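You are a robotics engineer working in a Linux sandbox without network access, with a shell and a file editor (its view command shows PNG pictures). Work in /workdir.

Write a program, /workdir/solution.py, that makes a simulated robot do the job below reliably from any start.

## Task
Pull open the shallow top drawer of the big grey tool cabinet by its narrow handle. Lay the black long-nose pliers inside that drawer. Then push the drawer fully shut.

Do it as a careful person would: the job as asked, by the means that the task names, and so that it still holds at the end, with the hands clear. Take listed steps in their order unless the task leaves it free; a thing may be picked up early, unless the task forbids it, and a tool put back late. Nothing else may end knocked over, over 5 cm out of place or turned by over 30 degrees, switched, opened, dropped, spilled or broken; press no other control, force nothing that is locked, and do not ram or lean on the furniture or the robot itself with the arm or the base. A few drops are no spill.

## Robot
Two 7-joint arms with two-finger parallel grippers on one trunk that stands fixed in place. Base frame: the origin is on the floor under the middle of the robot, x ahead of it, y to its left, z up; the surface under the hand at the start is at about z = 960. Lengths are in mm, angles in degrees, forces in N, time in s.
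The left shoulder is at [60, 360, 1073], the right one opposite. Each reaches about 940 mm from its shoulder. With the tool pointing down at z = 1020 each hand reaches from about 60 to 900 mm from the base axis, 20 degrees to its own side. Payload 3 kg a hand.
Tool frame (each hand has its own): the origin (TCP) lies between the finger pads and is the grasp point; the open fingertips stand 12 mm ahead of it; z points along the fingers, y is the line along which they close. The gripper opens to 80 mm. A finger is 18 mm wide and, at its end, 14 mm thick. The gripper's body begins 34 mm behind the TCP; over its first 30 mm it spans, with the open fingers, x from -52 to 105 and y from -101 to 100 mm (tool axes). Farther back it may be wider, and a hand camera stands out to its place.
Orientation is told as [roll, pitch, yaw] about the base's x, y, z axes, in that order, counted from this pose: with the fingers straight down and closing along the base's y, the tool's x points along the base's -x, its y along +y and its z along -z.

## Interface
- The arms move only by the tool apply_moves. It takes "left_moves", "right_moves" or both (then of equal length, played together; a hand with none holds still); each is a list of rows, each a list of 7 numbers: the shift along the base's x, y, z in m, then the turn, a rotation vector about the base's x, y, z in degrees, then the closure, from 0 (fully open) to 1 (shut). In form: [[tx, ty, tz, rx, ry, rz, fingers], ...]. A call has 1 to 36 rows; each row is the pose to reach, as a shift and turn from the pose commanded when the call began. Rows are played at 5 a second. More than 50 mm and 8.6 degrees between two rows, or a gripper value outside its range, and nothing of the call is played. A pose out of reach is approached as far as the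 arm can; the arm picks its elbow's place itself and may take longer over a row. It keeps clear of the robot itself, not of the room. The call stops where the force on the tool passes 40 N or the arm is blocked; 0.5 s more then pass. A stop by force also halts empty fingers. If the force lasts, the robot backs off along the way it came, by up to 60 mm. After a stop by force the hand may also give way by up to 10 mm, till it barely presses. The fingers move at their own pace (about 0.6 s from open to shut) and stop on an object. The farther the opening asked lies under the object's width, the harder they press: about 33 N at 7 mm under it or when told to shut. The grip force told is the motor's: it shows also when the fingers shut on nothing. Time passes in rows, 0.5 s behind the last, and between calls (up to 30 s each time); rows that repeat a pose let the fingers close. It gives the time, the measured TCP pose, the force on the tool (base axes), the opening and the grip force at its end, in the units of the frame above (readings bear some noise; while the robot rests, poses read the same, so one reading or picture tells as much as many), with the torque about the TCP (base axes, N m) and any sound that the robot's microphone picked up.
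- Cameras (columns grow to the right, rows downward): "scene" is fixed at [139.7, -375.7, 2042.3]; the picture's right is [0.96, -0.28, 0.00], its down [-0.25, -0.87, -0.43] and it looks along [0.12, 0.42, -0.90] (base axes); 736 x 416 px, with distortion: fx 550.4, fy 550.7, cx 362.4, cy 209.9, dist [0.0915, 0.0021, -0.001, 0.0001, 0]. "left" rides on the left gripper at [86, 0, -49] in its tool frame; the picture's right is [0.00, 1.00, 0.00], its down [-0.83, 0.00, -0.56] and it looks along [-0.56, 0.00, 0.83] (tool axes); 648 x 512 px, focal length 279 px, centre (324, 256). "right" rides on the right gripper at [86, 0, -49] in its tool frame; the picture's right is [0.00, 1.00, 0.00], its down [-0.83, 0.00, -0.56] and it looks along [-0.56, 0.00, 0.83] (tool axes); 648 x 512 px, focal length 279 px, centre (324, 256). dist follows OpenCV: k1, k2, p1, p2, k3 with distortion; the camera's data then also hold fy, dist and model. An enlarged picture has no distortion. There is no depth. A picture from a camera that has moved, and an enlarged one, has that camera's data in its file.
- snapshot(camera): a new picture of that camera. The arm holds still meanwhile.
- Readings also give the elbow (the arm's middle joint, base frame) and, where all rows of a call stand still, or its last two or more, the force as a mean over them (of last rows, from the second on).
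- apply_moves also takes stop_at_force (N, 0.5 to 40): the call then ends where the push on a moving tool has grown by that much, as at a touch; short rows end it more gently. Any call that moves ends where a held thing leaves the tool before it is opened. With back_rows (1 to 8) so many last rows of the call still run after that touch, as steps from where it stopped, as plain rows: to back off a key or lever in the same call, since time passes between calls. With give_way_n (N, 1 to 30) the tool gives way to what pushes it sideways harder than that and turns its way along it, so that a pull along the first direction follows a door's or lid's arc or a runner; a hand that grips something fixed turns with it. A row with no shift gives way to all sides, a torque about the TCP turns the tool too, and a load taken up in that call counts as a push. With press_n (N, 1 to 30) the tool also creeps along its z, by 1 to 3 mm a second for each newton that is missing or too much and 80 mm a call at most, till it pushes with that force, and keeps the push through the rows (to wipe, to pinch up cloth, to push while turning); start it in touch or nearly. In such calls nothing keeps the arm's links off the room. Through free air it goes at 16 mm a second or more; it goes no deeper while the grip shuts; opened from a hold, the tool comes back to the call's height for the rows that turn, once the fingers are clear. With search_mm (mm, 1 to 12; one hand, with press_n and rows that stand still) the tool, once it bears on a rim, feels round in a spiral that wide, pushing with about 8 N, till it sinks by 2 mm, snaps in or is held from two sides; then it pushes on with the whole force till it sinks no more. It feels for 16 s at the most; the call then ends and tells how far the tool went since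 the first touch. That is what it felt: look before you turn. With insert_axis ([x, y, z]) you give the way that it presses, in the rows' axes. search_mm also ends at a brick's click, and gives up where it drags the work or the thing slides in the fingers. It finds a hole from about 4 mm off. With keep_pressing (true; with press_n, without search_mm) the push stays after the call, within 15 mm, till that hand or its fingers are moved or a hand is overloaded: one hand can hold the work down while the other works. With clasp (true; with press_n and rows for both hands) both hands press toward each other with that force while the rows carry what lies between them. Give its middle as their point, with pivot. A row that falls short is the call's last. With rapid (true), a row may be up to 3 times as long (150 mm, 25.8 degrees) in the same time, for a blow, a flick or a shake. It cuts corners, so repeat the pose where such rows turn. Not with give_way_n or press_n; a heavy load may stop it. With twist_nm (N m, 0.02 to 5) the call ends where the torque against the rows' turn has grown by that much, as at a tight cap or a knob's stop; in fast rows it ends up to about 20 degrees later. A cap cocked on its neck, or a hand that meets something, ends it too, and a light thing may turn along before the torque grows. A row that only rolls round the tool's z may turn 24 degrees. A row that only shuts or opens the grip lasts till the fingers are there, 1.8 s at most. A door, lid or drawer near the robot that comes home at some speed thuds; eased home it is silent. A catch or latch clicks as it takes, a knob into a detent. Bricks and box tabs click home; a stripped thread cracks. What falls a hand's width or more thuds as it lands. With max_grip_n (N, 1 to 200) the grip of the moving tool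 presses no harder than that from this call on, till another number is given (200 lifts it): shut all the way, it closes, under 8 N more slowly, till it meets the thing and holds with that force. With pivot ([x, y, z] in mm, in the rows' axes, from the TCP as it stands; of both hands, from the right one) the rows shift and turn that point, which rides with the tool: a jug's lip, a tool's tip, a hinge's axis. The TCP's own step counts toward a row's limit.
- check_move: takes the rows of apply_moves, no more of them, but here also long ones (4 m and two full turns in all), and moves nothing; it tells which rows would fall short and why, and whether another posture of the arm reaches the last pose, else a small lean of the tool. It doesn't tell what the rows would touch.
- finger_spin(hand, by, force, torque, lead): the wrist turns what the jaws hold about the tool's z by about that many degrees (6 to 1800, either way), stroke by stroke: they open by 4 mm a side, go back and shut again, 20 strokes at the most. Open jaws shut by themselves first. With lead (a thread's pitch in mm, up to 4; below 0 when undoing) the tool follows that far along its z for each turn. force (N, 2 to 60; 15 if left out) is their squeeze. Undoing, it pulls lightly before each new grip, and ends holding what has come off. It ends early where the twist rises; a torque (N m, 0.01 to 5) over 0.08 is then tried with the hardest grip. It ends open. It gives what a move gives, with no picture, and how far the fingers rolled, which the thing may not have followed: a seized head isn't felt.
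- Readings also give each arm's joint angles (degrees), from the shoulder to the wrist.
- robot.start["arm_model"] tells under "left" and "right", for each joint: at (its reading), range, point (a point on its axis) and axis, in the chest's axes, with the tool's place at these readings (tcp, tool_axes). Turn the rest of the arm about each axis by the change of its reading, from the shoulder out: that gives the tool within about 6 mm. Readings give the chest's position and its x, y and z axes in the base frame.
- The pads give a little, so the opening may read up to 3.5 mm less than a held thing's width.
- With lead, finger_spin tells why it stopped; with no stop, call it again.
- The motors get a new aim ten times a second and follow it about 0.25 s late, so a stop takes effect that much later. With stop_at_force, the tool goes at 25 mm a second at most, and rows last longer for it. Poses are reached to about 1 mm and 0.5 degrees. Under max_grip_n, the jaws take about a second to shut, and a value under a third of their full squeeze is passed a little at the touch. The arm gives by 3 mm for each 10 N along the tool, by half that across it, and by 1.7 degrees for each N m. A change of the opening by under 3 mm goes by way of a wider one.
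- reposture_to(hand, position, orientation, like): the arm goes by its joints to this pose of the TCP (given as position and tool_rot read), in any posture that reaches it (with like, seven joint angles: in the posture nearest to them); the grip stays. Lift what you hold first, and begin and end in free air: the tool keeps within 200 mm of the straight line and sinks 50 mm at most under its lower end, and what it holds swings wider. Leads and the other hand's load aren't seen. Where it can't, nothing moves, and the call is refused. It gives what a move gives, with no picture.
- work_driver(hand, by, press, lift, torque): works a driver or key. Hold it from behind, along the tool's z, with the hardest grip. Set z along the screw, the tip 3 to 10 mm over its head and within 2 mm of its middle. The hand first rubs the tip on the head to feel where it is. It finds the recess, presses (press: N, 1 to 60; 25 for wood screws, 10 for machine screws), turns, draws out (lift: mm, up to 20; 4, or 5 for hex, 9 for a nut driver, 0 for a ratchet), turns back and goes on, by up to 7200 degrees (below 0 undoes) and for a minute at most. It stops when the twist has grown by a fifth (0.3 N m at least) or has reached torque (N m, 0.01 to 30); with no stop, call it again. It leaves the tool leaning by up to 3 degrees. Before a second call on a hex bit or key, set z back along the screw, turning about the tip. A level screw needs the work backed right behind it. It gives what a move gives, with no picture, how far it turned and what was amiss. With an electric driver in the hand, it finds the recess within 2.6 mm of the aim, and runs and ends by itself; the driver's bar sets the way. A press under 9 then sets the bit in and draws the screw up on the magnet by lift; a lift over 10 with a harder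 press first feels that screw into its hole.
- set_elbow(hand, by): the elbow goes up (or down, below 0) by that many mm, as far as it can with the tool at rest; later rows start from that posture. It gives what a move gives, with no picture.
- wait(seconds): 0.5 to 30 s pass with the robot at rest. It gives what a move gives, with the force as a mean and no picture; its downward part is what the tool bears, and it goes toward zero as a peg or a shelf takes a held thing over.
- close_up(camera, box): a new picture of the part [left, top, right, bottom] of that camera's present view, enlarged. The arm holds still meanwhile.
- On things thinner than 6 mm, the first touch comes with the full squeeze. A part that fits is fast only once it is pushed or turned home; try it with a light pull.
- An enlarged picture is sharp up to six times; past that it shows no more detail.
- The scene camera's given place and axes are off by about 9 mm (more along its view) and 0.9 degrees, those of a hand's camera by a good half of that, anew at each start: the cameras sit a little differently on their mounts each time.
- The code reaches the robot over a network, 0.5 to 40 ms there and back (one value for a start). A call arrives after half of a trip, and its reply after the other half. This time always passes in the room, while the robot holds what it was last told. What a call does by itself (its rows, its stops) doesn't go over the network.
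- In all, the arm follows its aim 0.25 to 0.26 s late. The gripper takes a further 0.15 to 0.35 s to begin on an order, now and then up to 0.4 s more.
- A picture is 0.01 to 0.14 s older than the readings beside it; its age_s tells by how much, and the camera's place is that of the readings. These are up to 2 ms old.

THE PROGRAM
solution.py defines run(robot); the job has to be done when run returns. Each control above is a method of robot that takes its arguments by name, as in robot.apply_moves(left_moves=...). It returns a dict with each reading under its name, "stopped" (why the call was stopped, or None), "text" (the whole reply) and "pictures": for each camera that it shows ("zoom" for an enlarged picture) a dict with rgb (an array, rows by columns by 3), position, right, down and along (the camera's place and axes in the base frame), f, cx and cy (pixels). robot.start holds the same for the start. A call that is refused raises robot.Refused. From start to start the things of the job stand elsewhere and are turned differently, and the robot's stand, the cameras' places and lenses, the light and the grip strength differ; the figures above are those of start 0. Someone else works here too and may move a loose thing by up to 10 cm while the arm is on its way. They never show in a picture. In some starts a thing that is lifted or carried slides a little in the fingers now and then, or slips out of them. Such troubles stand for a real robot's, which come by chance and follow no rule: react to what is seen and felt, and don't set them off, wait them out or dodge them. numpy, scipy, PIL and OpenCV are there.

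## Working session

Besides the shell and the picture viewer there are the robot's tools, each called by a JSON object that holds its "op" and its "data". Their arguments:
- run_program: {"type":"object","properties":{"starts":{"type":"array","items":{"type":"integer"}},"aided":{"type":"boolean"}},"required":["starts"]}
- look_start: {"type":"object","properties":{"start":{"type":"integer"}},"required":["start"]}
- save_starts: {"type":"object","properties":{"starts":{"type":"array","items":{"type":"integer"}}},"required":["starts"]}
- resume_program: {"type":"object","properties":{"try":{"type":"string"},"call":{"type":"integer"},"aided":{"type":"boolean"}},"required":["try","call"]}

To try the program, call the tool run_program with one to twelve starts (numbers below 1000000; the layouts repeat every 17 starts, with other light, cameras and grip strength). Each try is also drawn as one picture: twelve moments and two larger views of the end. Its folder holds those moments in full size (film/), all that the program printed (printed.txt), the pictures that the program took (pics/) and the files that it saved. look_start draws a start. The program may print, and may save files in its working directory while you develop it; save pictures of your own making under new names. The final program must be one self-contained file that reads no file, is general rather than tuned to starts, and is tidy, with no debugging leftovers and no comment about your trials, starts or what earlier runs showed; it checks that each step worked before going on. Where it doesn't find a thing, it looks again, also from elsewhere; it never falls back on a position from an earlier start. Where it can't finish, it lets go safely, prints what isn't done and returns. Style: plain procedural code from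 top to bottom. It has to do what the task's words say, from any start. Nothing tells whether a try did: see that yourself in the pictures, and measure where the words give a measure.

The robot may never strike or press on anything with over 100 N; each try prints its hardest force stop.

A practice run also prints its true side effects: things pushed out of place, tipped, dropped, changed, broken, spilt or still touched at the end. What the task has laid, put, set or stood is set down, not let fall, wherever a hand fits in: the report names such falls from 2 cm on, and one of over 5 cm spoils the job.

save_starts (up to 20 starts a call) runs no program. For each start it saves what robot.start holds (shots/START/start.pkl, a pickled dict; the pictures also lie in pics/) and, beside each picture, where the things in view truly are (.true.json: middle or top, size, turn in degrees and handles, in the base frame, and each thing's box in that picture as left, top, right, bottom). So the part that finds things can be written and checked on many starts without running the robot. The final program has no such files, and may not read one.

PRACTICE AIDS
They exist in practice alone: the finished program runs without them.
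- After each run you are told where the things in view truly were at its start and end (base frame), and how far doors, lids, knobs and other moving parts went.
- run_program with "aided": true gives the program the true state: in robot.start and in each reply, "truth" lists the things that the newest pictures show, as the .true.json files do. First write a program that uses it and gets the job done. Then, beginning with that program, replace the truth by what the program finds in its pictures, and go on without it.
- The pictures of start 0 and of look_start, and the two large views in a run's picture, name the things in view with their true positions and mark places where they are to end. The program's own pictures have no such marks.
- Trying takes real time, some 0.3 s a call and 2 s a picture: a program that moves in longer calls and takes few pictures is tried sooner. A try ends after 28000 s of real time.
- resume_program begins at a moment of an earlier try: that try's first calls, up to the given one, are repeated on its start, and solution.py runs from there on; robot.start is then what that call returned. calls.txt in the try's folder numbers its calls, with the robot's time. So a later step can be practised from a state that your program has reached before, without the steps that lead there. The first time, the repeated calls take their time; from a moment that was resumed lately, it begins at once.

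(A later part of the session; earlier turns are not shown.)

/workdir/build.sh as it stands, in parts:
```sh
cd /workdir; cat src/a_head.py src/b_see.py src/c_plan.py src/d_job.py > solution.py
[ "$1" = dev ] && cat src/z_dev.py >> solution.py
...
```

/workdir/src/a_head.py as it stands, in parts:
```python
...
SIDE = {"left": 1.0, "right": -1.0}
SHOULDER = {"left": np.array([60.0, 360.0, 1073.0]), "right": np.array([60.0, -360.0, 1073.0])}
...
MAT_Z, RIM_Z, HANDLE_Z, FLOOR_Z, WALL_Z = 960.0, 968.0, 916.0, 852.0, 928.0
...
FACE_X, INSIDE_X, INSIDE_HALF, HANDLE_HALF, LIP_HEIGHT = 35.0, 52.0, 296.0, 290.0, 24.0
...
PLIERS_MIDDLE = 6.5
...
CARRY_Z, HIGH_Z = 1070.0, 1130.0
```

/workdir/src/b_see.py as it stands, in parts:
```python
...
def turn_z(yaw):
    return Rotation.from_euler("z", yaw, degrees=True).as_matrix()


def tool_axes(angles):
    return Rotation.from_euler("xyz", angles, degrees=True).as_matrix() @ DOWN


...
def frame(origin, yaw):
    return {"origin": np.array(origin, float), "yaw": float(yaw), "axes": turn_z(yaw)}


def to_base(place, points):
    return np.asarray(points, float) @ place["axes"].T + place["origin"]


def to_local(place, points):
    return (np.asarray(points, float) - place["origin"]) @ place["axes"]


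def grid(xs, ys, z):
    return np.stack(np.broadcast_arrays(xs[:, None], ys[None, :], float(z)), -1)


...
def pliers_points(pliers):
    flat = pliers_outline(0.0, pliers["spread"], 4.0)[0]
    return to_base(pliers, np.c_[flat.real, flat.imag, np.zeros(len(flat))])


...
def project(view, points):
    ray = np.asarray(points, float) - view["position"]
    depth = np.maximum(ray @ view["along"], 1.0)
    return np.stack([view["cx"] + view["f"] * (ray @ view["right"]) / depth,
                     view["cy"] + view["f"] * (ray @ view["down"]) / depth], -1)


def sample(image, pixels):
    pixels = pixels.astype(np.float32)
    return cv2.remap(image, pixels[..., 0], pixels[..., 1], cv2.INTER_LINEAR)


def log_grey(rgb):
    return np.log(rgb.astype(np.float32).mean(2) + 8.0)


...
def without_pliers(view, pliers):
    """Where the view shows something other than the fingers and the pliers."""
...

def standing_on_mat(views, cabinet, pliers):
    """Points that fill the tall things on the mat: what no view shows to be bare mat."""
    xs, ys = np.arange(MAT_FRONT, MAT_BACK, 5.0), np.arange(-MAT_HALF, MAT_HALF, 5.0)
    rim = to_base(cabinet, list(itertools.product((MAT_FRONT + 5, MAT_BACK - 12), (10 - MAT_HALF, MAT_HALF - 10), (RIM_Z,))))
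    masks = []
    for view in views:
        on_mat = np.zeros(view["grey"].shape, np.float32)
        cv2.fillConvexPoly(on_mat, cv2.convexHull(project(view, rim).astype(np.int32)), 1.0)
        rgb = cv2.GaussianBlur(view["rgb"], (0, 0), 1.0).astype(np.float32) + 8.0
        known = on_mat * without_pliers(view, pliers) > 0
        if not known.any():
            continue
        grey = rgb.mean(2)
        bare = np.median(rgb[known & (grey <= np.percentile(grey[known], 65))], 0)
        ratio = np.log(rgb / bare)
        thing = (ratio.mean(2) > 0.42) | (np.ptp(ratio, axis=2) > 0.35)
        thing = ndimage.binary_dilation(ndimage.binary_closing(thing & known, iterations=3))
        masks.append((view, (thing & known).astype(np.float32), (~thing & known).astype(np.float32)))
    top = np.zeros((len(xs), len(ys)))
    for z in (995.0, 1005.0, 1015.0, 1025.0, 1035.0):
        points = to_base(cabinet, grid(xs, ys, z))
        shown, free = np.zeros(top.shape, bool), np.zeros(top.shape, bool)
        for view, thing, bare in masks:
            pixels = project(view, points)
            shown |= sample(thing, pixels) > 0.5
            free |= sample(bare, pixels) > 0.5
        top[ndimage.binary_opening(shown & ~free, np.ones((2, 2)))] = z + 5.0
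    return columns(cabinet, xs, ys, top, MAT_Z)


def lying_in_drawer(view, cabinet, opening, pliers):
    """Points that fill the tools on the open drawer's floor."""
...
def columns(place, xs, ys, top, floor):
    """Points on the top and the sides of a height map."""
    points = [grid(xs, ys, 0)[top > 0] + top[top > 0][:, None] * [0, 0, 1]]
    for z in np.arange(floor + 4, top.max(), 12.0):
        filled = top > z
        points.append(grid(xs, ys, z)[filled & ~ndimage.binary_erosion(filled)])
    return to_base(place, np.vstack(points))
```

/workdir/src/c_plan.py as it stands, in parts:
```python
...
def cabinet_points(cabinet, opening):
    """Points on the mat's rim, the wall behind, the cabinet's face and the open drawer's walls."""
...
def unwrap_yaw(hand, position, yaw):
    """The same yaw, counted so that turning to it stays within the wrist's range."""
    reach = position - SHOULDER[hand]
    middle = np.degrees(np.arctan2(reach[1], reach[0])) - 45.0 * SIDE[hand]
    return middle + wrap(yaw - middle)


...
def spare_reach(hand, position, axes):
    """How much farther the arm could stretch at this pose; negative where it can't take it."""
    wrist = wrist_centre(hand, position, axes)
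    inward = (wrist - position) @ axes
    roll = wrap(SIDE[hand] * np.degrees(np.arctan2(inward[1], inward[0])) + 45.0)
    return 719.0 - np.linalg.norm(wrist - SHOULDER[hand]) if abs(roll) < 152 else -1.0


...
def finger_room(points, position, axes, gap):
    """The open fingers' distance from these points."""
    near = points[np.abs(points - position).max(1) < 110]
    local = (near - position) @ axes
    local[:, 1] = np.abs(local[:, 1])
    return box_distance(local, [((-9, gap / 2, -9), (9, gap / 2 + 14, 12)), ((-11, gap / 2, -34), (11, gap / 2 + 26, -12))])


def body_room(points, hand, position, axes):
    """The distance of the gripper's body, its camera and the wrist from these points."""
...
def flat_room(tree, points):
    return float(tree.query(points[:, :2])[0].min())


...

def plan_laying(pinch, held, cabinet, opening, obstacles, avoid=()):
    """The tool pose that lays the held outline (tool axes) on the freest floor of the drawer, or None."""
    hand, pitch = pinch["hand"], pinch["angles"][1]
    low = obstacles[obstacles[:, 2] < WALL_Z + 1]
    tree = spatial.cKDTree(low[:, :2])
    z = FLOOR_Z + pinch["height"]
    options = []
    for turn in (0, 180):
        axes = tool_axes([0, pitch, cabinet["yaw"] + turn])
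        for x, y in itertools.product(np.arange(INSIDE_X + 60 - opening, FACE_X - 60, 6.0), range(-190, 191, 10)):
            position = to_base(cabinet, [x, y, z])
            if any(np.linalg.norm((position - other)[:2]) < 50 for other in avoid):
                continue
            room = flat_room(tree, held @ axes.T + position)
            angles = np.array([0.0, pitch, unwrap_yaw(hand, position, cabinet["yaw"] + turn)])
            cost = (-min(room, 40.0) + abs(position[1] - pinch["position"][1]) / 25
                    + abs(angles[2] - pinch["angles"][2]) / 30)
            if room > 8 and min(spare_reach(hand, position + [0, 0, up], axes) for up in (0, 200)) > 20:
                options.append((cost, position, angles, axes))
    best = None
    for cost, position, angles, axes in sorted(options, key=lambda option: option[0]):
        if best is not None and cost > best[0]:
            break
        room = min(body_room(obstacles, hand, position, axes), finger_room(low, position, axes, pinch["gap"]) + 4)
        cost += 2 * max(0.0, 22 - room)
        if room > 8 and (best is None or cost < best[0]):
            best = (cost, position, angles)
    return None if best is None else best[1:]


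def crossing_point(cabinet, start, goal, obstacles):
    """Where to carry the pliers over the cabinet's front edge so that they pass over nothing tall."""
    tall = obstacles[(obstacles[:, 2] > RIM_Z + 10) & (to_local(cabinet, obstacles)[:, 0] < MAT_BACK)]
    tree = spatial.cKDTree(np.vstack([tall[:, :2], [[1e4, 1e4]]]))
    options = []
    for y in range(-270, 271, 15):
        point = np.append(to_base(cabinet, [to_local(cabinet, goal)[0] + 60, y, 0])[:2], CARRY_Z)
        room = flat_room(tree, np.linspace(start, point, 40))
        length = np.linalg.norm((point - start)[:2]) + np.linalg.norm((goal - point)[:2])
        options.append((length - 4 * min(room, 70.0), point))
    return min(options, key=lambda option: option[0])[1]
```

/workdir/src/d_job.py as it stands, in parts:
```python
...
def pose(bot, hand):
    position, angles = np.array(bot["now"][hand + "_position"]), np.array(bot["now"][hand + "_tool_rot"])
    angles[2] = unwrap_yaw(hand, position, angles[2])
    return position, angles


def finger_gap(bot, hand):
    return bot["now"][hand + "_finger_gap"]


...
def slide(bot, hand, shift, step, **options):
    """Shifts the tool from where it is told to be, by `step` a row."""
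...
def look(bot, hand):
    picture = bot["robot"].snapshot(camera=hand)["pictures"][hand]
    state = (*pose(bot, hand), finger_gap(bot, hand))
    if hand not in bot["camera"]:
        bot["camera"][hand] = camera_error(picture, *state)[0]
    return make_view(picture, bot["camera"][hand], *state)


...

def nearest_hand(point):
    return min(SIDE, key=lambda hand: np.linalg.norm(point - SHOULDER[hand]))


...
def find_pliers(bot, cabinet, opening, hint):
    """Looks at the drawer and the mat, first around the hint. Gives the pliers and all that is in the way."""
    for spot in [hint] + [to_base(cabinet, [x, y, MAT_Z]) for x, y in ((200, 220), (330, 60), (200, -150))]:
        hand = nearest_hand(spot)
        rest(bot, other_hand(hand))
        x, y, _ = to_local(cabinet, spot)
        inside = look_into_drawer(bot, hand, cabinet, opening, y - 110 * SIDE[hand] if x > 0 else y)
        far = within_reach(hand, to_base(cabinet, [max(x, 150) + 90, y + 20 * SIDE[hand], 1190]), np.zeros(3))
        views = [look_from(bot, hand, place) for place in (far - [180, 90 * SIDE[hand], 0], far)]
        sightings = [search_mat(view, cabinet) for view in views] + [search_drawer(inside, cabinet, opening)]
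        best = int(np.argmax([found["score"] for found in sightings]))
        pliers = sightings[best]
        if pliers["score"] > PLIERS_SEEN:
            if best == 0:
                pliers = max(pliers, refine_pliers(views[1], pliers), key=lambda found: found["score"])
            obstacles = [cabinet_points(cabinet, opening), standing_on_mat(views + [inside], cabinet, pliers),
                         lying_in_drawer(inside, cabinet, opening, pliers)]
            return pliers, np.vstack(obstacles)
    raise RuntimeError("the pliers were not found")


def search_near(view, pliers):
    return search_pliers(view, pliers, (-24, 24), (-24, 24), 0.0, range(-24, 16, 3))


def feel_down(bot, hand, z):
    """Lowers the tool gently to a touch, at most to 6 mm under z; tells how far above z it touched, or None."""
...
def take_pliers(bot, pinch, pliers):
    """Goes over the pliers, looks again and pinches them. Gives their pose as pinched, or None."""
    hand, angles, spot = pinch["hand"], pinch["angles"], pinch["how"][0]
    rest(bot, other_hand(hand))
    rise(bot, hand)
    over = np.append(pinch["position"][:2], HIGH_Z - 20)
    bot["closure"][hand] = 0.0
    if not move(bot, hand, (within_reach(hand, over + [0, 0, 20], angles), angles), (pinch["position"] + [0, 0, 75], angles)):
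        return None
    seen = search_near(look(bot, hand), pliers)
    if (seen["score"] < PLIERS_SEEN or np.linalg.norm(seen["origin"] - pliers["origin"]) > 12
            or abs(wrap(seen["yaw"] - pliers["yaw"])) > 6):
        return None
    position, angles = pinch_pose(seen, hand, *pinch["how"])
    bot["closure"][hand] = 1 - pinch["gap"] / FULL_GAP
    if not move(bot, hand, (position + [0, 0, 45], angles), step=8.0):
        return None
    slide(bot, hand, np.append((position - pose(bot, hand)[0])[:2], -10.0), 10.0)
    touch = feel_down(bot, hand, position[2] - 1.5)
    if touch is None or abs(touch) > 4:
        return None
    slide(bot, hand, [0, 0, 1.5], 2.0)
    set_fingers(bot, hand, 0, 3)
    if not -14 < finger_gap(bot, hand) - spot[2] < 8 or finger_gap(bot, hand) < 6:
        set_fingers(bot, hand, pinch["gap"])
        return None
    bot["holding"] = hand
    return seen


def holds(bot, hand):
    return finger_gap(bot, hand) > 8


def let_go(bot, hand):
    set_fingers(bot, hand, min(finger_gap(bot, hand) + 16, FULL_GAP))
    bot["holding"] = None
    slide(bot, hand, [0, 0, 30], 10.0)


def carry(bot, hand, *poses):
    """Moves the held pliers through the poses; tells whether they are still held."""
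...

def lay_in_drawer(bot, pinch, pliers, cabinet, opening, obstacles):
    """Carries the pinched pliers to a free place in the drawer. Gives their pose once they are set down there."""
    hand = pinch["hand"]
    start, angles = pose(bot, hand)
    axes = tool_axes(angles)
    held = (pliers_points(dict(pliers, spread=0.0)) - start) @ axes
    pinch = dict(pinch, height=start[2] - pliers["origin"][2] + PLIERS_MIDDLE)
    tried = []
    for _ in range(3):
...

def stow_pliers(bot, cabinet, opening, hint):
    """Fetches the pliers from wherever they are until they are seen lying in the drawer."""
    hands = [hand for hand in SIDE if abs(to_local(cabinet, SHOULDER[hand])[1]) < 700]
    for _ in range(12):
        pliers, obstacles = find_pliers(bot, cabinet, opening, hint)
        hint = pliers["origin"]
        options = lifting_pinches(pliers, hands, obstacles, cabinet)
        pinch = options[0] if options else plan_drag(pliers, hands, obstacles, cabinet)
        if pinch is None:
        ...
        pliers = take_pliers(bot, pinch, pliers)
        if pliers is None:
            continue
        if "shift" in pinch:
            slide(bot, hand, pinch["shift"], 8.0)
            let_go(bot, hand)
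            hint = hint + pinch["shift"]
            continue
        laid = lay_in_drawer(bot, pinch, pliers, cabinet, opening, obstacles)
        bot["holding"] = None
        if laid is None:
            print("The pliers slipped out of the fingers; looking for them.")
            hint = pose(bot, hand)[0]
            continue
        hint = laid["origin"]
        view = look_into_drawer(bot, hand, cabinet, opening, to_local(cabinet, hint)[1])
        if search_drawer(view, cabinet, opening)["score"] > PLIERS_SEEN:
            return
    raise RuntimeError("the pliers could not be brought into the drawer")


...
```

```bash
cd /workdir && cut -c1-260 runs/008_start1/log.txt; cat runs/008_start1/printed.txt
```

```text
      1.9 r n7 [399.4, -359.2, 1350.5] [-0.1, -15.3, 0.1] F[0.7, 0.8, 0.3] g80.1 q[  4 -43  -2 120  -2  88   2] 
  #truth [734.0, 67.0, 966.0] yaw 157.0 tilt 0 pivot [696.0, 74.0, 960.0] open -0.0
*camera_error -> [[0.6 1.8 6.2], 0.71]
      4.0 l n6 [398.2, 49.0, 1350.8] [0.1, -15.3, 0.2] F[0.3, -0.9, 0.1] g80.0 q[ 23 -22  18 102  -3  87  41] 
  #truth [734.0, 67.0, 966.0] yaw 157.0 tilt 0 pivot None open None
*camera_error -> [[ 7.1 -1.7  4.8], 0.71]
*find_cabinet -> {origin:[ 428.8 -129.4    0. ], yaw:-0.23, score:0.53}
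*search_mat -> {origin:[692.3  70.9 966.5], yaw:155.26, spread:0.00, score:0.70}
*search_mat -> {origin:[691.7  72.1 966.5], yaw:156.16, spread:0.00, score:0.63}
      10.9 l n3 [388.8, 49.2, 1249.5] [-0.3, 0.4, -0.4] F[-0.8, 0.1, 0.3] g80.0 q[ 24 -20  16 112   6  87  38] 
      15.7 l n21 [338.4, -76.1, 1140.4] [82.2, -0.1, -82.6] F[0.2, 0.8, 0.3] g0.0 q[ 36  -9  42 135 -82  77  38] 
      18.2 l n10 [394.5, -116.2, 916.4] [90.3, -0.3, -90.4] F[0.0, 0.5, 0.1] g0.0 q[  40   34   35  128 -116   98   62] 
      22.2 l n20 [423.7, -117.5, 916.0] [90.2, -0.3, -90.4] F[0.2, 0.3, 0.4] g0.0 q[  39   34   33  126 -119   96   61] ["stopped in row 17 (left hand): the force on the tool changed by as much as was asked; the commanded pose now lies on the row's line, as fa
  *touch_handle -> 6.85
      22.9 l n1 [413.7, -118.0, 916.0] [90.2, -0.3, -90.4] F[0.8, 0.6, -0.1] g0.0 q[  39   34   33  127 -118   96   62] 
      24.4 l n1 [413.8, -117.9, 915.9] [90.2, -0.3, -90.4] F[0.6, -0.4, -0.4] g62.2 q[  39   34   33  127 -118   96   62] 
      25.9 l n5 [439.0, -120.2, 916.1] [90.2, -0.3, -90.4] F[-0.1, -0.3, 0.5] g62.2 q[  38   35   32  125 -120   94   61] 
      27.6 l n3 [439.0, -120.3, 915.9] [90.2, -0.1, -90.4] F[-0.7, -1.2, 0.0] g24.1 q[  38   35   32  125 -120   94   60] 
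      29.1 l n5 [421.9, -120.1, 915.9] [90.2, 0.0, -89.6] F[6.9, -1.7, -0.2] g24.0 q[  40   35   33  125 -118   96   61] 
      33.0 l n17 [184.7, -120.0, 916.1] [90.3, 0.0, -89.2] F[3.6, -1.0, -0.3] g24.0 q[ 59  38  44 127 -94 116  67] 
      34.1 l n1 [183.6, -119.7, 916.0] [90.3, 0.0, -89.2] F[-0.3, 0.2, 0.9] g61.8 q[ 59  38  44 127 -94 116  67] 
      35.1 l n2 [147.6, -119.3, 916.3] [90.2, 0.0, -89.2] F[-0.4, -0.2, -0.8] g61.8 q[ 62  40  45 126 -91 119  68] 
      39.8 l n21 [363.7, -29.6, 1181.7] [50.6, -0.5, -51.0] F[-0.9, 0.0, 0.2] g61.8 q[ 32  -8  36 116 -44  88  25] 
      42.9 l n13 [396.2, 49.8, 1250.3] [-0.2, -0.3, 0.1] F[0.2, -0.3, -0.3] g61.8 q[ 22 -19  17 112   6  86  38] 
*open_drawer -> 254.30
      44.2 l n4 [401.8, -39.3, 1150.4] [0.2, 10.2, 0.2] F[-0.4, 0.6, 0.8] g80.1 q[ 24  -2  22 108   8  81  45] 
  #truth [734.0, 67.0, 966.0] yaw 157.0 tilt 0 pivot [696.0, 74.0, 960.0] open -0.0
      45.5 l n4 [541.3, 24.2, 1188.7] [-0.2, 0.1, -0.1] F[0.2, -0.4, -0.2] g80.1 q[18  5 17 96 -1 80 36] 
  #truth [734.0, 67.0, 966.0] yaw 157.0 tilt 0 pivot [696.0, 74.0, 960.0] open -0.0
      47.1 l n5 [717.9, 115.8, 1190.9] [-0.1, -0.1, -0.1] F[-0.4, -0.2, 0.9] g80.1 q[13 31 11 57 -6 92 23] 
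  #truth [734.0, 67.0, 966.0] yaw 157.0 tilt 0 pivot [696.0, 74.0, 960.0] open -0.0
  *search_mat -> {origin:[696.9  72.3 966.5], yaw:155.63, spread:0.23, score:0.73}
  *search_mat -> {origin:[694.4  73.2 966.5], yaw:156.34, spread:0.28, score:0.79}
  *search_drawer -> {origin:[241.8  45.2 858.5], yaw:-89.71, spread:0.00, score:0.39}
  *standing_on_mat -> arr(5350, 3)
  *lying_in_drawer -> arr(1962, 3)
*find_pliers -> [{origin:[694.4  73.2 966.5], yaw:156.34, spread:0.28, score:0.79}, arr(10964, 3)]
*lifting_pinches -> [{cost:0.06, hand:left, how:[[-22, 0, 43, 0.00], 180, 0, 0], gap:69, position:[714.6  64.3 973.5], angles:[  0.    0.  -23.7]}, {cost:0.28, hand:left, how:[[-22, 0, 43, 0.00], 180, -10, 0], gap:69, position:[714.6  64.3 974.9], angles:[  0.
      57.5 l n6 [716.5, 63.6, 1047.3] [0.3, -0.2, -23.5] F[-0.9, -0.3, 1.1] g80.1 q[14 34 14 75 -9 72  5] 
  #truth [734.0, 67.0, 966.0] yaw 157.0 tilt 0 pivot [696.0, 74.0, 960.0] open -0.0
  *search_near -> {origin:[697.4  73.8 966.5], yaw:156.24, spread:0.00, score:0.83}
      60.0 l n4 [716.2, 65.6, 1019.0] [0.0, 0.1, -23.9] F[0.3, 0.2, 0.0] g69.1 q[14 34 14 78 -9 69  5] 
      60.9 l n2 [717.6, 63.8, 1009.2] [0.0, 0.1, -23.9] F[-0.4, 0.0, 0.5] g69.1 q[14 35 14 78 -9 68  5] 
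      62.6 l n6 [717.9, 63.7, 983.9] [0.0, 0.1, -23.9] F[-0.1, 0.8, 0.1] g69.1 q[14 36 14 80 -9 65  5] 
      64.2 l n9 [718.1, 63.9, 978.1] [0.0, 0.1, -23.9] F[0.3, -0.1, -0.3] g69.0 q[14 37 14 80 -9 64  5] ["stopped in row 5 (left hand): the force on the tool changed by as much as was asked; the commanded pose now lies on the row's line, as far along as th"]
  *feel_down -> 6.10
*take_pliers -> None
      65.9 l n6 [716.2, 62.7, 1128.9] [0.0, 0.1, -23.9] F[0.3, -0.7, -0.6] g79.7 q[15 34 14 62 -8 85  4] 
      68.2 l n9 [405.6, -37.1, 1151.1] [0.2, 9.8, 0.4] F[0.4, 0.4, 0.0] g79.7 q[ 24  -2  22 108   8  81  45] 
  #truth [671.0, -15.0, 966.0] yaw -166.0 tilt 0 pivot [637.0, -33.0, 960.0] open 0.0
      69.5 l n4 [541.1, 28.1, 1190.9] [-0.3, 0.4, -0.5] F[-1.0, -1.9, 0.8] g79.7 q[19  4 17 96 -1 80 35] 
  #truth [671.0, -15.0, 966.0] yaw -166.0 tilt 0 pivot [637.0, -33.0, 960.0] open 0.0
      71.4 l n6 [723.0, 115.8, 1191.1] [0.0, 0.0, 0.2] F[0.8, -0.7, 0.5] g79.7 q[14 33 11 54 -6 93 23] 
  #truth [671.0, -15.0, 966.0] yaw -166.0 tilt 0 pivot [637.0, -33.0, 960.0] open 0.0
  *search_mat -> {origin:[636.6 -34.2 966.5], yaw:-166.19, spread:0.58, score:0.78}
  *search_mat -> {origin:[633.7 -33.5 966.5], yaw:-165.99, spread:0.00, score:0.85}
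  *search_drawer -> {origin:[253.1 -92.8 858.5], yaw:92.16, spread:0.00, score:0.37}
  *standing_on_mat -> arr(5442, 3)
  *lying_in_drawer -> arr(1961, 3)
*find_pliers -> [{origin:[633.7 -33.5 966.5], yaw:-165.99, spread:0.00, score:0.85}, arr(11055, 3)]
*lifting_pinches -> [{cost:2.34, hand:left, how:[[-2, 0, 23, 0.40], 0, 10, 0], gap:49, position:[635.7 -33.  974.9], angles:[   0.   10. -166.]}, {cost:2.41, hand:right, how:[[-2, 0, 23, 0.40], 0, 10, 0], gap:49, position:[635.7 -33.  974.9], angles:[  0.  10.
      83.4 l n21 [640.7, -20.8, 1132.7] [0.1, 9.1, -151.6] F[0.8, 0.3, -0.6] g79.7 q[  11   26   32   79  -23   76 -107] 
      84.9 l n5 [632.8, -31.5, 1046.2] [0.0, 9.5, -165.8] F[0.6, 0.3, -0.3] g79.7 q[   9   27   33   91  -25   62 -116] 
  #truth [671.0, -15.0, 966.0] yaw -166.0 tilt 0 pivot [637.0, -33.0, 960.0] open 0.0
  *search_near -> {origin:[637.5 -34.5 966.5], yaw:-166.79, spread:0.55, score:0.88}
      87.2 l n4 [640.7, -34.9, 1021.5] [0.2, 10.1, -166.9] F[-0.1, -1.3, -0.4] g49.0 q[   8   30   34   91  -28   60 -116] 
      88.1 l n2 [640.1, -33.3, 1011.7] [0.2, 10.1, -166.9] F[-0.9, 0.1, 1.0] g49.0 q[   8   31   34   92  -29   58 -115] 
      89.8 l n6 [640.6, -33.2, 985.6] [0.2, 10.1, -166.9] F[0.5, -0.3, 0.2] g49.0 q[   8   32   33   93  -30   56 -114] 
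      92.2 l n10 [640.0, -33.6, 973.6] [0.2, 10.1, -166.9] F[0.9, -0.3, 1.1] g49.0 q[   8   33   33   94  -31   55 -114] ["stopped in row 9 (left hand): the force on the tool changed by as much as was asked; the commanded pose now lies on the row's line, as fa
  *feel_down -> 0.22
      92.9 l n1 [640.5, -34.4, 974.7] [0.2, 10.1, -166.9] F[-0.1, 0.7, -0.7] g49.0 q[   8   33   33   94  -31   55 -114] 
      94.4 l n3 [640.5, -34.4, 974.7] [0.2, 10.1, -166.9] F[0.5, -0.3, -0.5] g24.8 q[   8   33   33   93  -31   55 -114] 
*take_pliers -> {origin:[637.5 -34.5 966.5], yaw:-166.79, spread:0.55, score:0.88}
  *plan_laying -> [[317.7 -48.9 866.7], [   0.    10.  -180.2]]
  *crossing_point -> [ 378.    20.8 1070. ]
      96.7 l n4 [638.5, -33.4, 1070.4] [0.2, 10.1, -166.9] F[-0.8, 0.0, 0.8] g23.5 q[   7   27   36   88  -26   65 -118] 
      97.8 l n11 [591.9, -23.1, 1071.2] [0.4, 10.4, -169.3] F[-1.2, 0.4, 1.4] g0.0 q[   4   19   38  100  -22   60 -119] ['stopped in row 4 (left hand): the held thing left the tool; the commanded pose is now the measured one']
*lay_in_drawer -> None
      98.8 l n2 [592.9, -25.6, 1128.1] [0.4, 10.4, -169.3] F[0.2, -0.5, 0.0] g0.0 q[   4   17   39   94  -20   67 -122] 
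      103.5 l n21 [416.5, 328.7, 1331.1] [-0.3, 0.5, -14.7] F[0.5, -0.1, -0.1] g0.0 q[-23 -33  17 110  10 102 -21] 
      104.4 l n2 [400.8, 361.7, 1349.9] [-0.3, -0.1, -0.1] F[-0.2, -0.3, 0.2] g0.0 q[-28 -35  16 108  10 105 -12] 
      108.0 r n12 [405.9, 69.2, 1149.9] [0.2, 9.8, 0.0] F[-1.3, -0.2, -0.6] g80.1 q[ 15   2  34 103   6  81  48] 
  #truth [618.0, 7.0, 966.0] yaw -171.0 tilt 0 pivot [582.0, -7.0, 960.0] open -0.0
      109.2 r n3 [501.8, 47.4, 1189.3] [-0.3, 0.3, 0.1] F[-1.0, -0.7, 0.2] g80.1 q[14  9 31 92 -4 82 46] 
  #truth [618.0, 7.0, 966.0] yaw -171.0 tilt 0 pivot [582.0, -7.0, 960.0] open -0.0
      111.7 r n6 [680.7, -42.2, 1191.2] [0.0, -0.2, 0.1] F[1.0, -0.4, 0.1] g80.1 q[ 12  31  24  59 -12  92  32] 
  #truth [618.0, 7.0, 966.0] yaw -171.0 tilt 0 pivot [582.0, -7.0, 960.0] open -0.0
  *search_mat -> {origin:[581.1  -7.7 966.5], yaw:-170.94, spread:0.00, score:0.77}
  *search_mat -> {origin:[579.1  -6.9 966.5], yaw:-171.48, spread:0.60, score:0.78}
  *search_drawer -> {origin:[248.3 -52.4 858.5], yaw:89.19, spread:1.67, score:0.35}
  *standing_on_mat -> arr(4391, 3)
  *lying_in_drawer -> arr(1680, 3)
*find_pliers -> [{origin:[579.1  -6.9 966.5], yaw:-171.48, spread:0.60, score:0.78}, arr(9723, 3)]
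*lifting_pinches -> [{cost:0.97, hand:left, how:[[-30, 0, 47, 0.50], 180, 20, 0], gap:73, position:[608.8  -2.5 975.9], angles:[ 0.  20.   8.5]}, {cost:0.97, hand:right, how:[[-30, 0, 47, 0.50], 180, 20, 0], gap:73, position:[608.8  -2.5 975.9], angles:[ 0.  2
      123.1 r n12 [399.0, -359.8, 1348.4] [0.0, 0.0, -0.2] F[0.6, -0.1, 0.4] g80.1 q[ -9 -33   5 109   3 104  -3] 
      126.5 l n14 [607.1, -2.3, 1052.6] [0.1, 19.8, 8.5] F[0.3, -0.7, -0.3] g79.9 q[ -1  38  44  75 -11  89  50] 
  #truth [618.0, 7.0, 966.0] yaw -171.0 tilt 0 pivot [582.0, -7.0, 960.0] open -0.0
  *search_near -> {origin:[582.6  -7.  966.5], yaw:-171.78, spread:0.64, score:0.85}
      129.2 l n5 [614.2, -2.7, 1019.3] [-0.1, 20.2, 8.3] F[-0.3, 0.1, -0.1] g72.9 q[ -2  42  45  76 -13  87  50] 
      130.1 l n2 [611.6, -2.3, 1009.8] [-0.1, 20.2, 8.4] F[0.1, -0.2, -0.3] g72.9 q[ -2  42  45  78 -13  85  50] 
      131.6 l n5 [611.9, -2.9, 986.8] [-0.1, 20.2, 8.4] F[-0.6, -0.1, 0.0] g72.9 q[ -2  43  44  80 -14  82  50] 
      133.9 l n10 [611.7, -3.0, 974.7] [0.0, 20.2, 8.4] F[0.7, 0.5, 0.1] g72.9 q[ -2  43  44  80 -14  81  50] ["stopped in row 9 (left hand): the force on the tool changed by as much as was asked; the commanded pose now lies on the row's line, as far along as 
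  *feel_down -> 0.35
      134.6 l n1 [611.5, -2.4, 976.9] [-0.1, 20.2, 8.4] F[0.8, -0.4, 0.1] g72.9 q[ -2  43  44  81 -14  81  49] 
      136.3 l n3 [611.4, -2.6, 976.4] [-0.1, 20.2, 8.3] F[0.2, -0.9, 0.3] g44.0 q[ -2  43  44  80 -14  81  49] 
*take_pliers -> {origin:[582.6  -7.  966.5], yaw:-171.78, spread:0.64, score:0.85}
  *plan_laying -> None
      138.2 l n21 [611.4, -2.7, 976.6] [-0.2, 20.2, 8.3] F[-0.4, -0.1, 2.2] g43.8 q[ -2  43  44  80 -14  81  49] ["stopped in row 2 (left hand): the force on the tool changed by as much as was asked; the commanded pose now lies on the row's line, as far along 
*feel_down -> 112.60
      139.3 l n1 [612.5, -2.0, 976.5] [-0.2, 20.2, 8.3] F[1.0, -0.4, -0.7] g59.4 q[ -2  43  44  80 -14  81  49] 
      140.4 l n3 [613.0, -2.5, 1005.8] [-0.2, 20.2, 8.3] F[0.7, -0.6, 0.2] g59.4 q[ -1  41  44  78 -13  84  49] 
      142.0 l n5 [610.3, -2.6, 1129.0] [-0.2, 20.1, 8.3] F[0.5, -0.2, 0.2] g59.4 q[  3  39  44  62 -10 101  50] 
      144.9 l n12 [401.8, 358.9, 1351.2] [-0.1, -0.1, 0.1] F[0.1, 0.6, -0.6] g59.4 q[-29 -35  17 108  10 105 -12] 
The pliers slipped out of the fingers; looking for them.
Stopped because no free place for the pliers was found in the drawer. Not done: lay the pliers in it, shut the drawer.
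```

View /workdir/runs/008_start1/film.png

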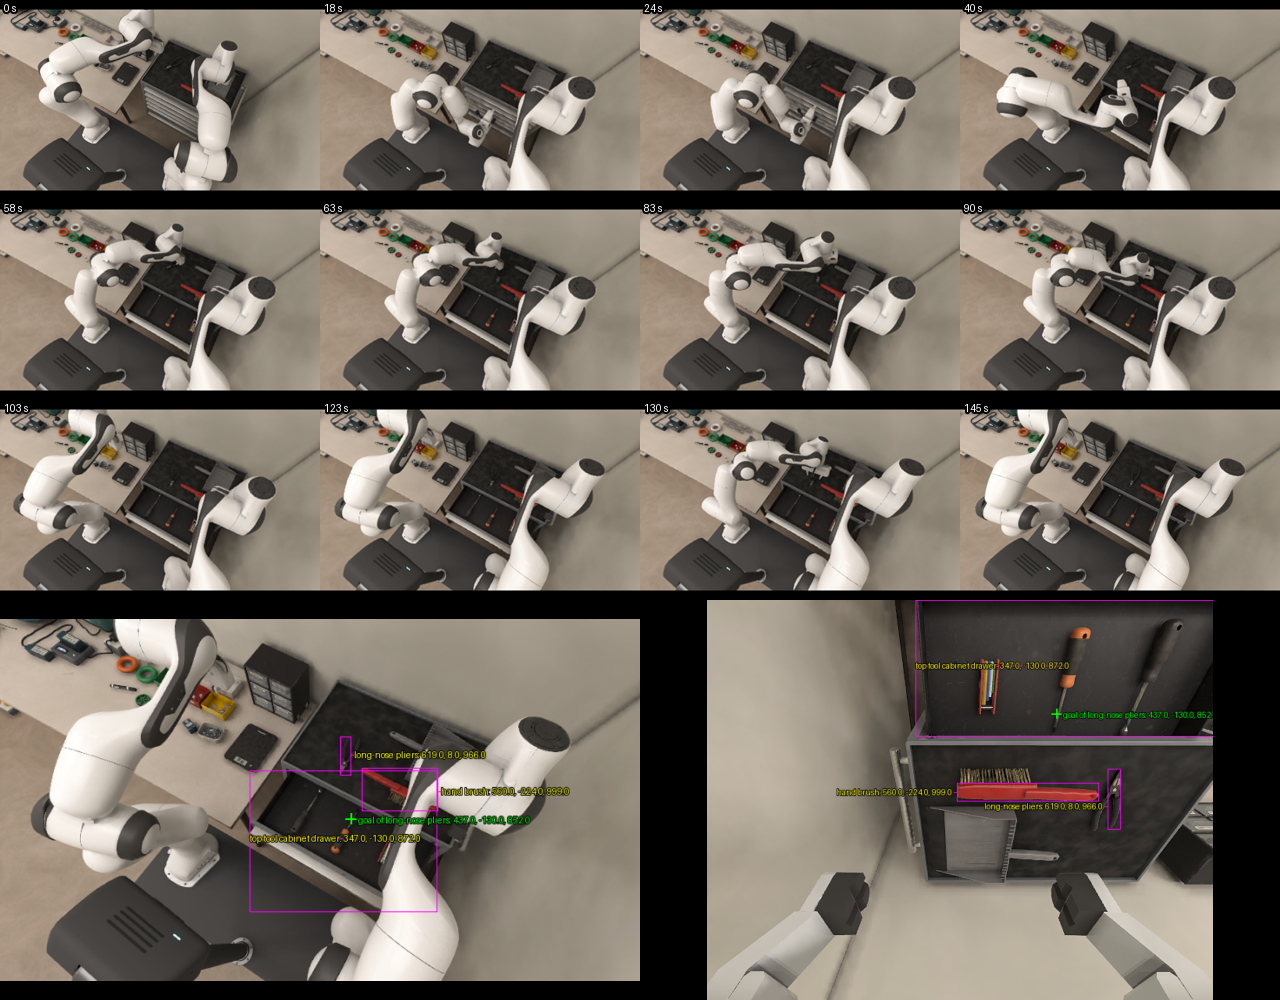

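```bash
cd /workdir && cat > t4.py <<'E'
import pickle,sys
exec(open('src/a_head.py').read()+open('src/b_see.py').read()+open('src/c_plan.py').read())
np.set_printoptions(suppress=True,precision=1,linewidth=200)
d='runs/008_start1/'
a,m=pickle.load(open(d+'06_standing_on_mat.pkl','rb'))
b,l=pickle.load(open(d+'07_lying_in_drawer.pkl','rb'))
view,cab,opening,pl=b
obs=np.vstack([cabinet_points(cab,opening),m,l])
import matplotlib; matplotlib.use('Agg')
import matplotlib.pyplot as plt
fig,ax=plt.subplots(1,2,figsize=(16,8))
L=to_local(cab,obs); o=np.argsort(L[:,2]); L=L[o]; L=L[L[:,2]<1045]
ax[0].scatter(-L[:,1],L[:,0],c=L[:,2],s=4,cmap='jet'); P=to_local(cab,pliers_points(pl)); ax[0].plot(-P[:,1],P[:,0],'k.',ms=2); ax[0].axis('equal')
ax[1].imshow(view['rgb'])
plt.tight_layout(); plt.savefig('v1.png',dpi=80)
E
python3 t4.py; python3 -c "import matplotlib; print(matplotlib.__version__)"
```

```text
Traceback (most recent call last):
  File "/workdir/t4.py", line 9, in <module>
    import matplotlib; matplotlib.use('Agg')
    ^^^^^^^^^^^^^^^^^
ModuleNotFoundError: No module named 'matplotlib'
Traceback (most recent call last):
  File "<string>", line 1, in <module>
    import matplotlib; print(matplotlib.__version__)
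    ^^^^^^^^^^^^^^^^^
ModuleNotFoundError: No module named 'matplotlib'
```

```bash
cd /workdir && cat > dv.py <<'E'
"""dev helpers: load the sources, draw obstacle maps"""
import pickle,sys,glob,time
exec(''.join(open(f'/workdir/src/{n}.py').read() for n in ('a_head','b_see','c_plan','d_job')))
np.set_printoptions(suppress=True,precision=1,linewidth=200)
def load(p): return pickle.load(open(p,'rb'))
def regrey(v): return dict(v,grey=log_grey(v['rgb']))
def plan_picture(cab,obs,extra=(),size=0.9):
    im=np.full((int(820*size),int(760*size),3),255,np.uint8)
    px=lambda L:(np.c_[380-L[:,1],520-L[:,0]]*size).astype(int)
    L=to_local(cab,obs); L=L[np.argsort(L[:,2])]; L=L[L[:,2]<1045]
    col=cv2.applyColorMap(np.clip((L[:,2]-850)/195*255,0,255).astype(np.uint8)[:,None],cv2.COLORMAP_JET)[:,0]
    for p,c in zip(px(L),col): cv2.circle(im,tuple(map(int,p)),2,tuple(map(int,c)),-1)
    for pts in extra:
        for p in px(to_local(cab,pts)): cv2.circle(im,tuple(map(int,p)),1,(0,0,0),-1)
    return im
def side(*ims,h=None):
    h=h or max(i.shape[0] for i in ims)
    return np.hstack([cv2.resize(i,(int(i.shape[1]*h/i.shape[0]),h),interpolation=cv2.INTER_AREA) for i in ims])
def bgr(v,gamma=0.6): return (255*(v['rgb'][...,::-1]/255.)**gamma).astype(np.uint8)
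E
cat > t4.py <<'E'
from dv import *
d='runs/008_start1/'
a,m=load(d+'06_standing_on_mat.pkl')
b,l=load(d+'07_lying_in_drawer.pkl')
view,cab,opening,pl=b
obs=np.vstack([cabinet_points(cab,opening),m,l])
cv2.imwrite('v1.png',side(plan_picture(cab,obs,[pliers_points(pl)]),bgr(view),h=640))
E
python3 t4.py
```

```text
(no output)
```

View /workdir/v1.png

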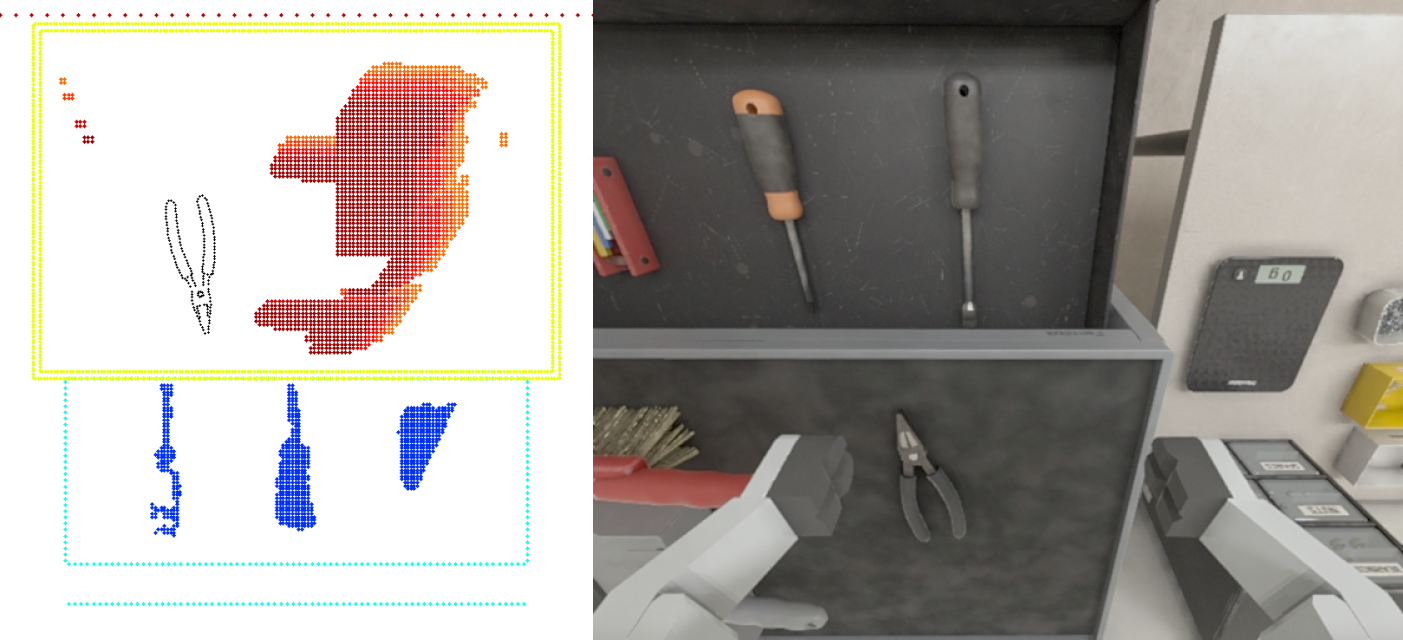

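```bash
cd /workdir && cat >> t4.py <<'E'
hand='left'; pitch=20
start=np.array([611.4,-2.6,976.4]); ang=np.array([-0.1,20.2,8.3]); pl=frame([582.6,-7,966.5],-171.78); pl['spread']=0
held=(pliers_points(pl)-start)@tool_axes(ang)
low=obs[obs[:,2]<WALL_Z+1]; tree=spatial.cKDTree(low[:,:2])
for turn in (0,180):
  axes=tool_axes([0,pitch,turn])
  for x in range(-140,-50,10):
    p=to_base(cab,[x,90,FLOOR_Z+16.4])
    print(turn,x,round(flat_room(tree,held@axes.T+p)),round(body_room(obs,hand,p,axes)),round(finger_room(low,p,axes,73)),round(finger_room(low,p,axes,60)),[round(spare_reach(hand,p+[0,0,u],axes)) for u in (0,200)])
E
python3 t4.py
```

```text
0 -140 1 0 0 7 [302, 254]
0 -130 2 0 0 3 [295, 248]
0 -120 3 2 0 3 [289, 242]
0 -110 13 4 0 3 [283, 236]
0 -100 23 4 0 3 [276, 230]
0 -90 30 4 0 7 [269, 223]
0 -80 20 4 1 7 [262, 217]
0 -70 10 4 4 11 [255, 211]
0 -60 0 4 4 11 [248, 204]
180 -140 2 2 0 7 [374, 332]
180 -130 1 7 0 7 [370, 328]
180 -120 1 4 0 3 [366, 325]
180 -110 1 4 0 3 [361, 321]
180 -100 7 4 0 3 [356, 317]
180 -90 17 4 0 3 [352, 313]
180 -80 27 4 1 5 [347, 309]
180 -70 26 4 1 7 [342, 304]
180 -60 16 4 4 11 [336, 300]
```

```bash
cd /workdir && python3 - <<'E'
import re
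def sub(path, old, new):
    s=open(path).read(); assert s.count(old)==1,(path,old,s.count(old)); open(path,'w').write(s.replace(old,new))
s=open('src/c_plan.py').read()
a=s.index('def plan_laying'); b=s.index('def crossing_point')
s=s[:a]+'''def plan_laying(hand, start, angles, gap, pliers, cabinet, opening, obstacles, avoid):
    """The tool pose that lays the pliers, pinched at this pose, on the freest floor of the drawer, or None."""
    low = obstacles[obstacles[:, 2] < WALL_Z + 1]
    tree = spatial.cKDTree(low[:, :2])
    held = (pliers_points(dict(pliers, spread=0.0)) - start) @ turn_z(angles[2])
    z = FLOOR_Z + start[2] - pliers["origin"][2] + PLIERS_MIDDLE
    options = []
    for yaw in (cabinet["yaw"], cabinet["yaw"] + 180):
        outline, axes = held @ turn_z(yaw).T, tool_axes([0, np.clip(angles[1], -8, 8), yaw])
        for x, y in itertools.product(np.arange(INSIDE_X + 60 - opening, FACE_X - 60, 6.0), range(-190, 191, 10)):
            position = to_base(cabinet, [x, y, z])
            room = flat_room(tree, outline + position)
            if room > 8 and all(np.linalg.norm((position - other)[:2]) > 50 for other in avoid):
                turned = np.array([0.0, np.clip(angles[1], -8, 8), unwrap_yaw(hand, position, yaw)])
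                cost = -min(room, 40.0) + abs(position[1] - start[1]) / 25 + abs(turned[2] - angles[2]) / 30
                options.append((cost, position, turned, axes))
    best = None
    for cost, position, turned, axes in sorted(options, key=lambda option: option[0]):
        if best is not None and cost > best[0]:
            break
        if min(spare_reach(hand, position + [0, 0, up], axes) for up in (0, 200)) < 20:
            continue
        room = min(body_room(obstacles, hand, position, axes), finger_room(low, position, axes, gap) + 4)
        cost += 2 * max(0.0, 14 - room)
        if room > 6 and (best is None or cost < best[0]):
            best = (cost, position, turned)
    return None if best is None else best[1:]


'''+s[b:]
open('src/c_plan.py','w').write(s)

s=open('src/d_job.py').read()
a=s.index('def lay_in_drawer'); b=s.index('def stow_pliers')
s=s[:a]+'''def lay_in_drawer(bot, hand, pliers, cabinet, opening, obstacles):
    """Carries the pinched pliers to a free place in the drawer; tells whether they were set down there."""
    start, angles = pose(bot, hand)
    tried, touches = [], []
    for _ in range(3):
        laying = plan_laying(hand, start, angles, finger_gap(bot, hand) + 16, pliers, cabinet, opening, obstacles, tried)
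        if laying is None:
            break
        goal, turned = laying
        here, facing = pose(bot, hand)
        way = [(np.append(here[:2], CARRY_Z), facing)]
        if to_local(cabinet, here)[0] > FACE_X:
            way.append((crossing_point(cabinet, here, goal, obstacles), [0.0, facing[1], turned[2]]))
        way += [(np.append(goal[:2], CARRY_Z - 20), turned), (goal + [0, 0, 135], turned)]
        if not all(carry(bot, hand, spot) for spot in way):
            return False
        look(bot, hand)
        touch = feel_down(bot, hand, goal[2] - 1.5)
        if not holds(bot, hand):
            return False
        # A touch as high as at another place means that the pliers hang low, not that a tool lies under them.
        if touch is not None and (touch < 8 or any(abs(touch - other) < 2 and touch < 16 for other in touches)):
            let_go(bot, hand)
            return True
        tried.append(goal)
        touches += [] if touch is None else [touch]
    raise RuntimeError("no free place for the pliers was found in the drawer")


'''+s[b:]
open('src/d_job.py','w').write(s)
sub('src/d_job.py','''        laid = lay_in_drawer(bot, pinch, pliers, cabinet, opening, obstacles)
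        bot["holding"] = None
        if laid is None:
            print("The pliers slipped out of the fingers; looking for them.")
            hint = pose(bot, hand)[0]
            continue
        hint = laid["origin"]
''','''        laid = lay_in_drawer(bot, hand, pliers, cabinet, opening, obstacles)
        bot["holding"] = None
        hint = pose(bot, hand)[0]
        if not laid:
            print("The pliers slipped out of the fingers; looking for them.")
            continue
''')
sub('src/d_job.py','''def nearest_hand(point):
    return min(SIDE, key=lambda hand: np.linalg.norm(point - SHOULDER[hand]))
''','''def nearest_hand(bot, point):
    return min(SIDE, key=lambda hand: np.linalg.norm(point - SHOULDER[hand]) + np.linalg.norm(point - pose(bot, hand)[0]) / 2)
''')
sub('src/d_job.py','nearest_hand(spot)','nearest_hand(bot, spot)')
sub('src/d_job.py','''    slide(bot, hand, [0, 0, 1.5], 2.0)
''','''    slide(bot, hand, [0, 0, 1.5], 2.0)
    search_near(look(bot, hand), seen)
''')
sub('src/d_job.py','''    bot["holding"] = hand
''','''    bot["holding"] = hand
    look(bot, hand)
''')
sub('src/b_see.py','''        top[ndimage.binary_opening(shown & ~free, np.ones((2, 2)))] = z + 5.0
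    return columns(cabinet, xs, ys, top, MAT_Z)
''','''        top[ndimage.binary_opening(shown & ~free, np.ones((2, 2)))] = z + 5.0
    return columns(cabinet, xs, ys, top * without_specks(top > 0, 14), MAT_Z)
''')
sub('src/b_see.py','''def standing_on_mat(''','''def without_specks(mask, cells):
    labels, count = ndimage.label(mask)
    return np.isin(labels, 1 + np.flatnonzero(np.bincount(labels.ravel(), minlength=count + 1)[1:] > cells))


def standing_on_mat(''')
E
cat > t5.py <<'E'
from dv import *
rows=[]
for p in sys.argv[1:]:
    b,l=load(p); view,cab,opening,pl=b
    xs, ys = np.arange(INSIDE_X + 12 - opening, FACE_X, 2.0), np.arange(25 - INSIDE_HALF, INSIDE_HALF - 25, 2.0)
    pixels = project(view, to_base(cab, grid(xs, ys, FLOOR_Z + 14)))
    rgb=sample(view['rgb'],pixels)
    im=(255*(rgb[...,::-1]/255.)**0.5).astype(np.uint8)
    known = sample(without_pliers(view, pl), pixels) > 0.99
    colour = np.log(cv2.medianBlur(rgb, 3) + 8.0)
    g=np.sqrt(sum(ndimage.gaussian_gradient_magnitude(colour[...,k],0.8)**2 for k in range(3))/3)
    print(np.median(g[known]),np.percentile(g[known],25))
    gi=np.repeat(np.clip(g/0.08*255,0,255).astype(np.uint8)[...,None],3,2)
    pts=to_local(cab,lying_in_drawer(view,cab,opening,pl)); m=im.copy()
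    for q in pts: m[int(round((q[0]-xs[0])/2)),int(round((q[1]-ys[0])/2))]=(0,0,255)
    rows.append(cv2.resize(np.hstack([im,gi,m]),None,fx=1.8,fy=1.8))
cv2.imwrite('v1.png',np.vstack(rows))
E
python3 t5.py runs/008_start1/*lying*
```

```text
0.01302905471594187 0.007709284043623481
0.01331409241545297 0.007983048406324286
0.014271215680108647 0.008820678560045002
```

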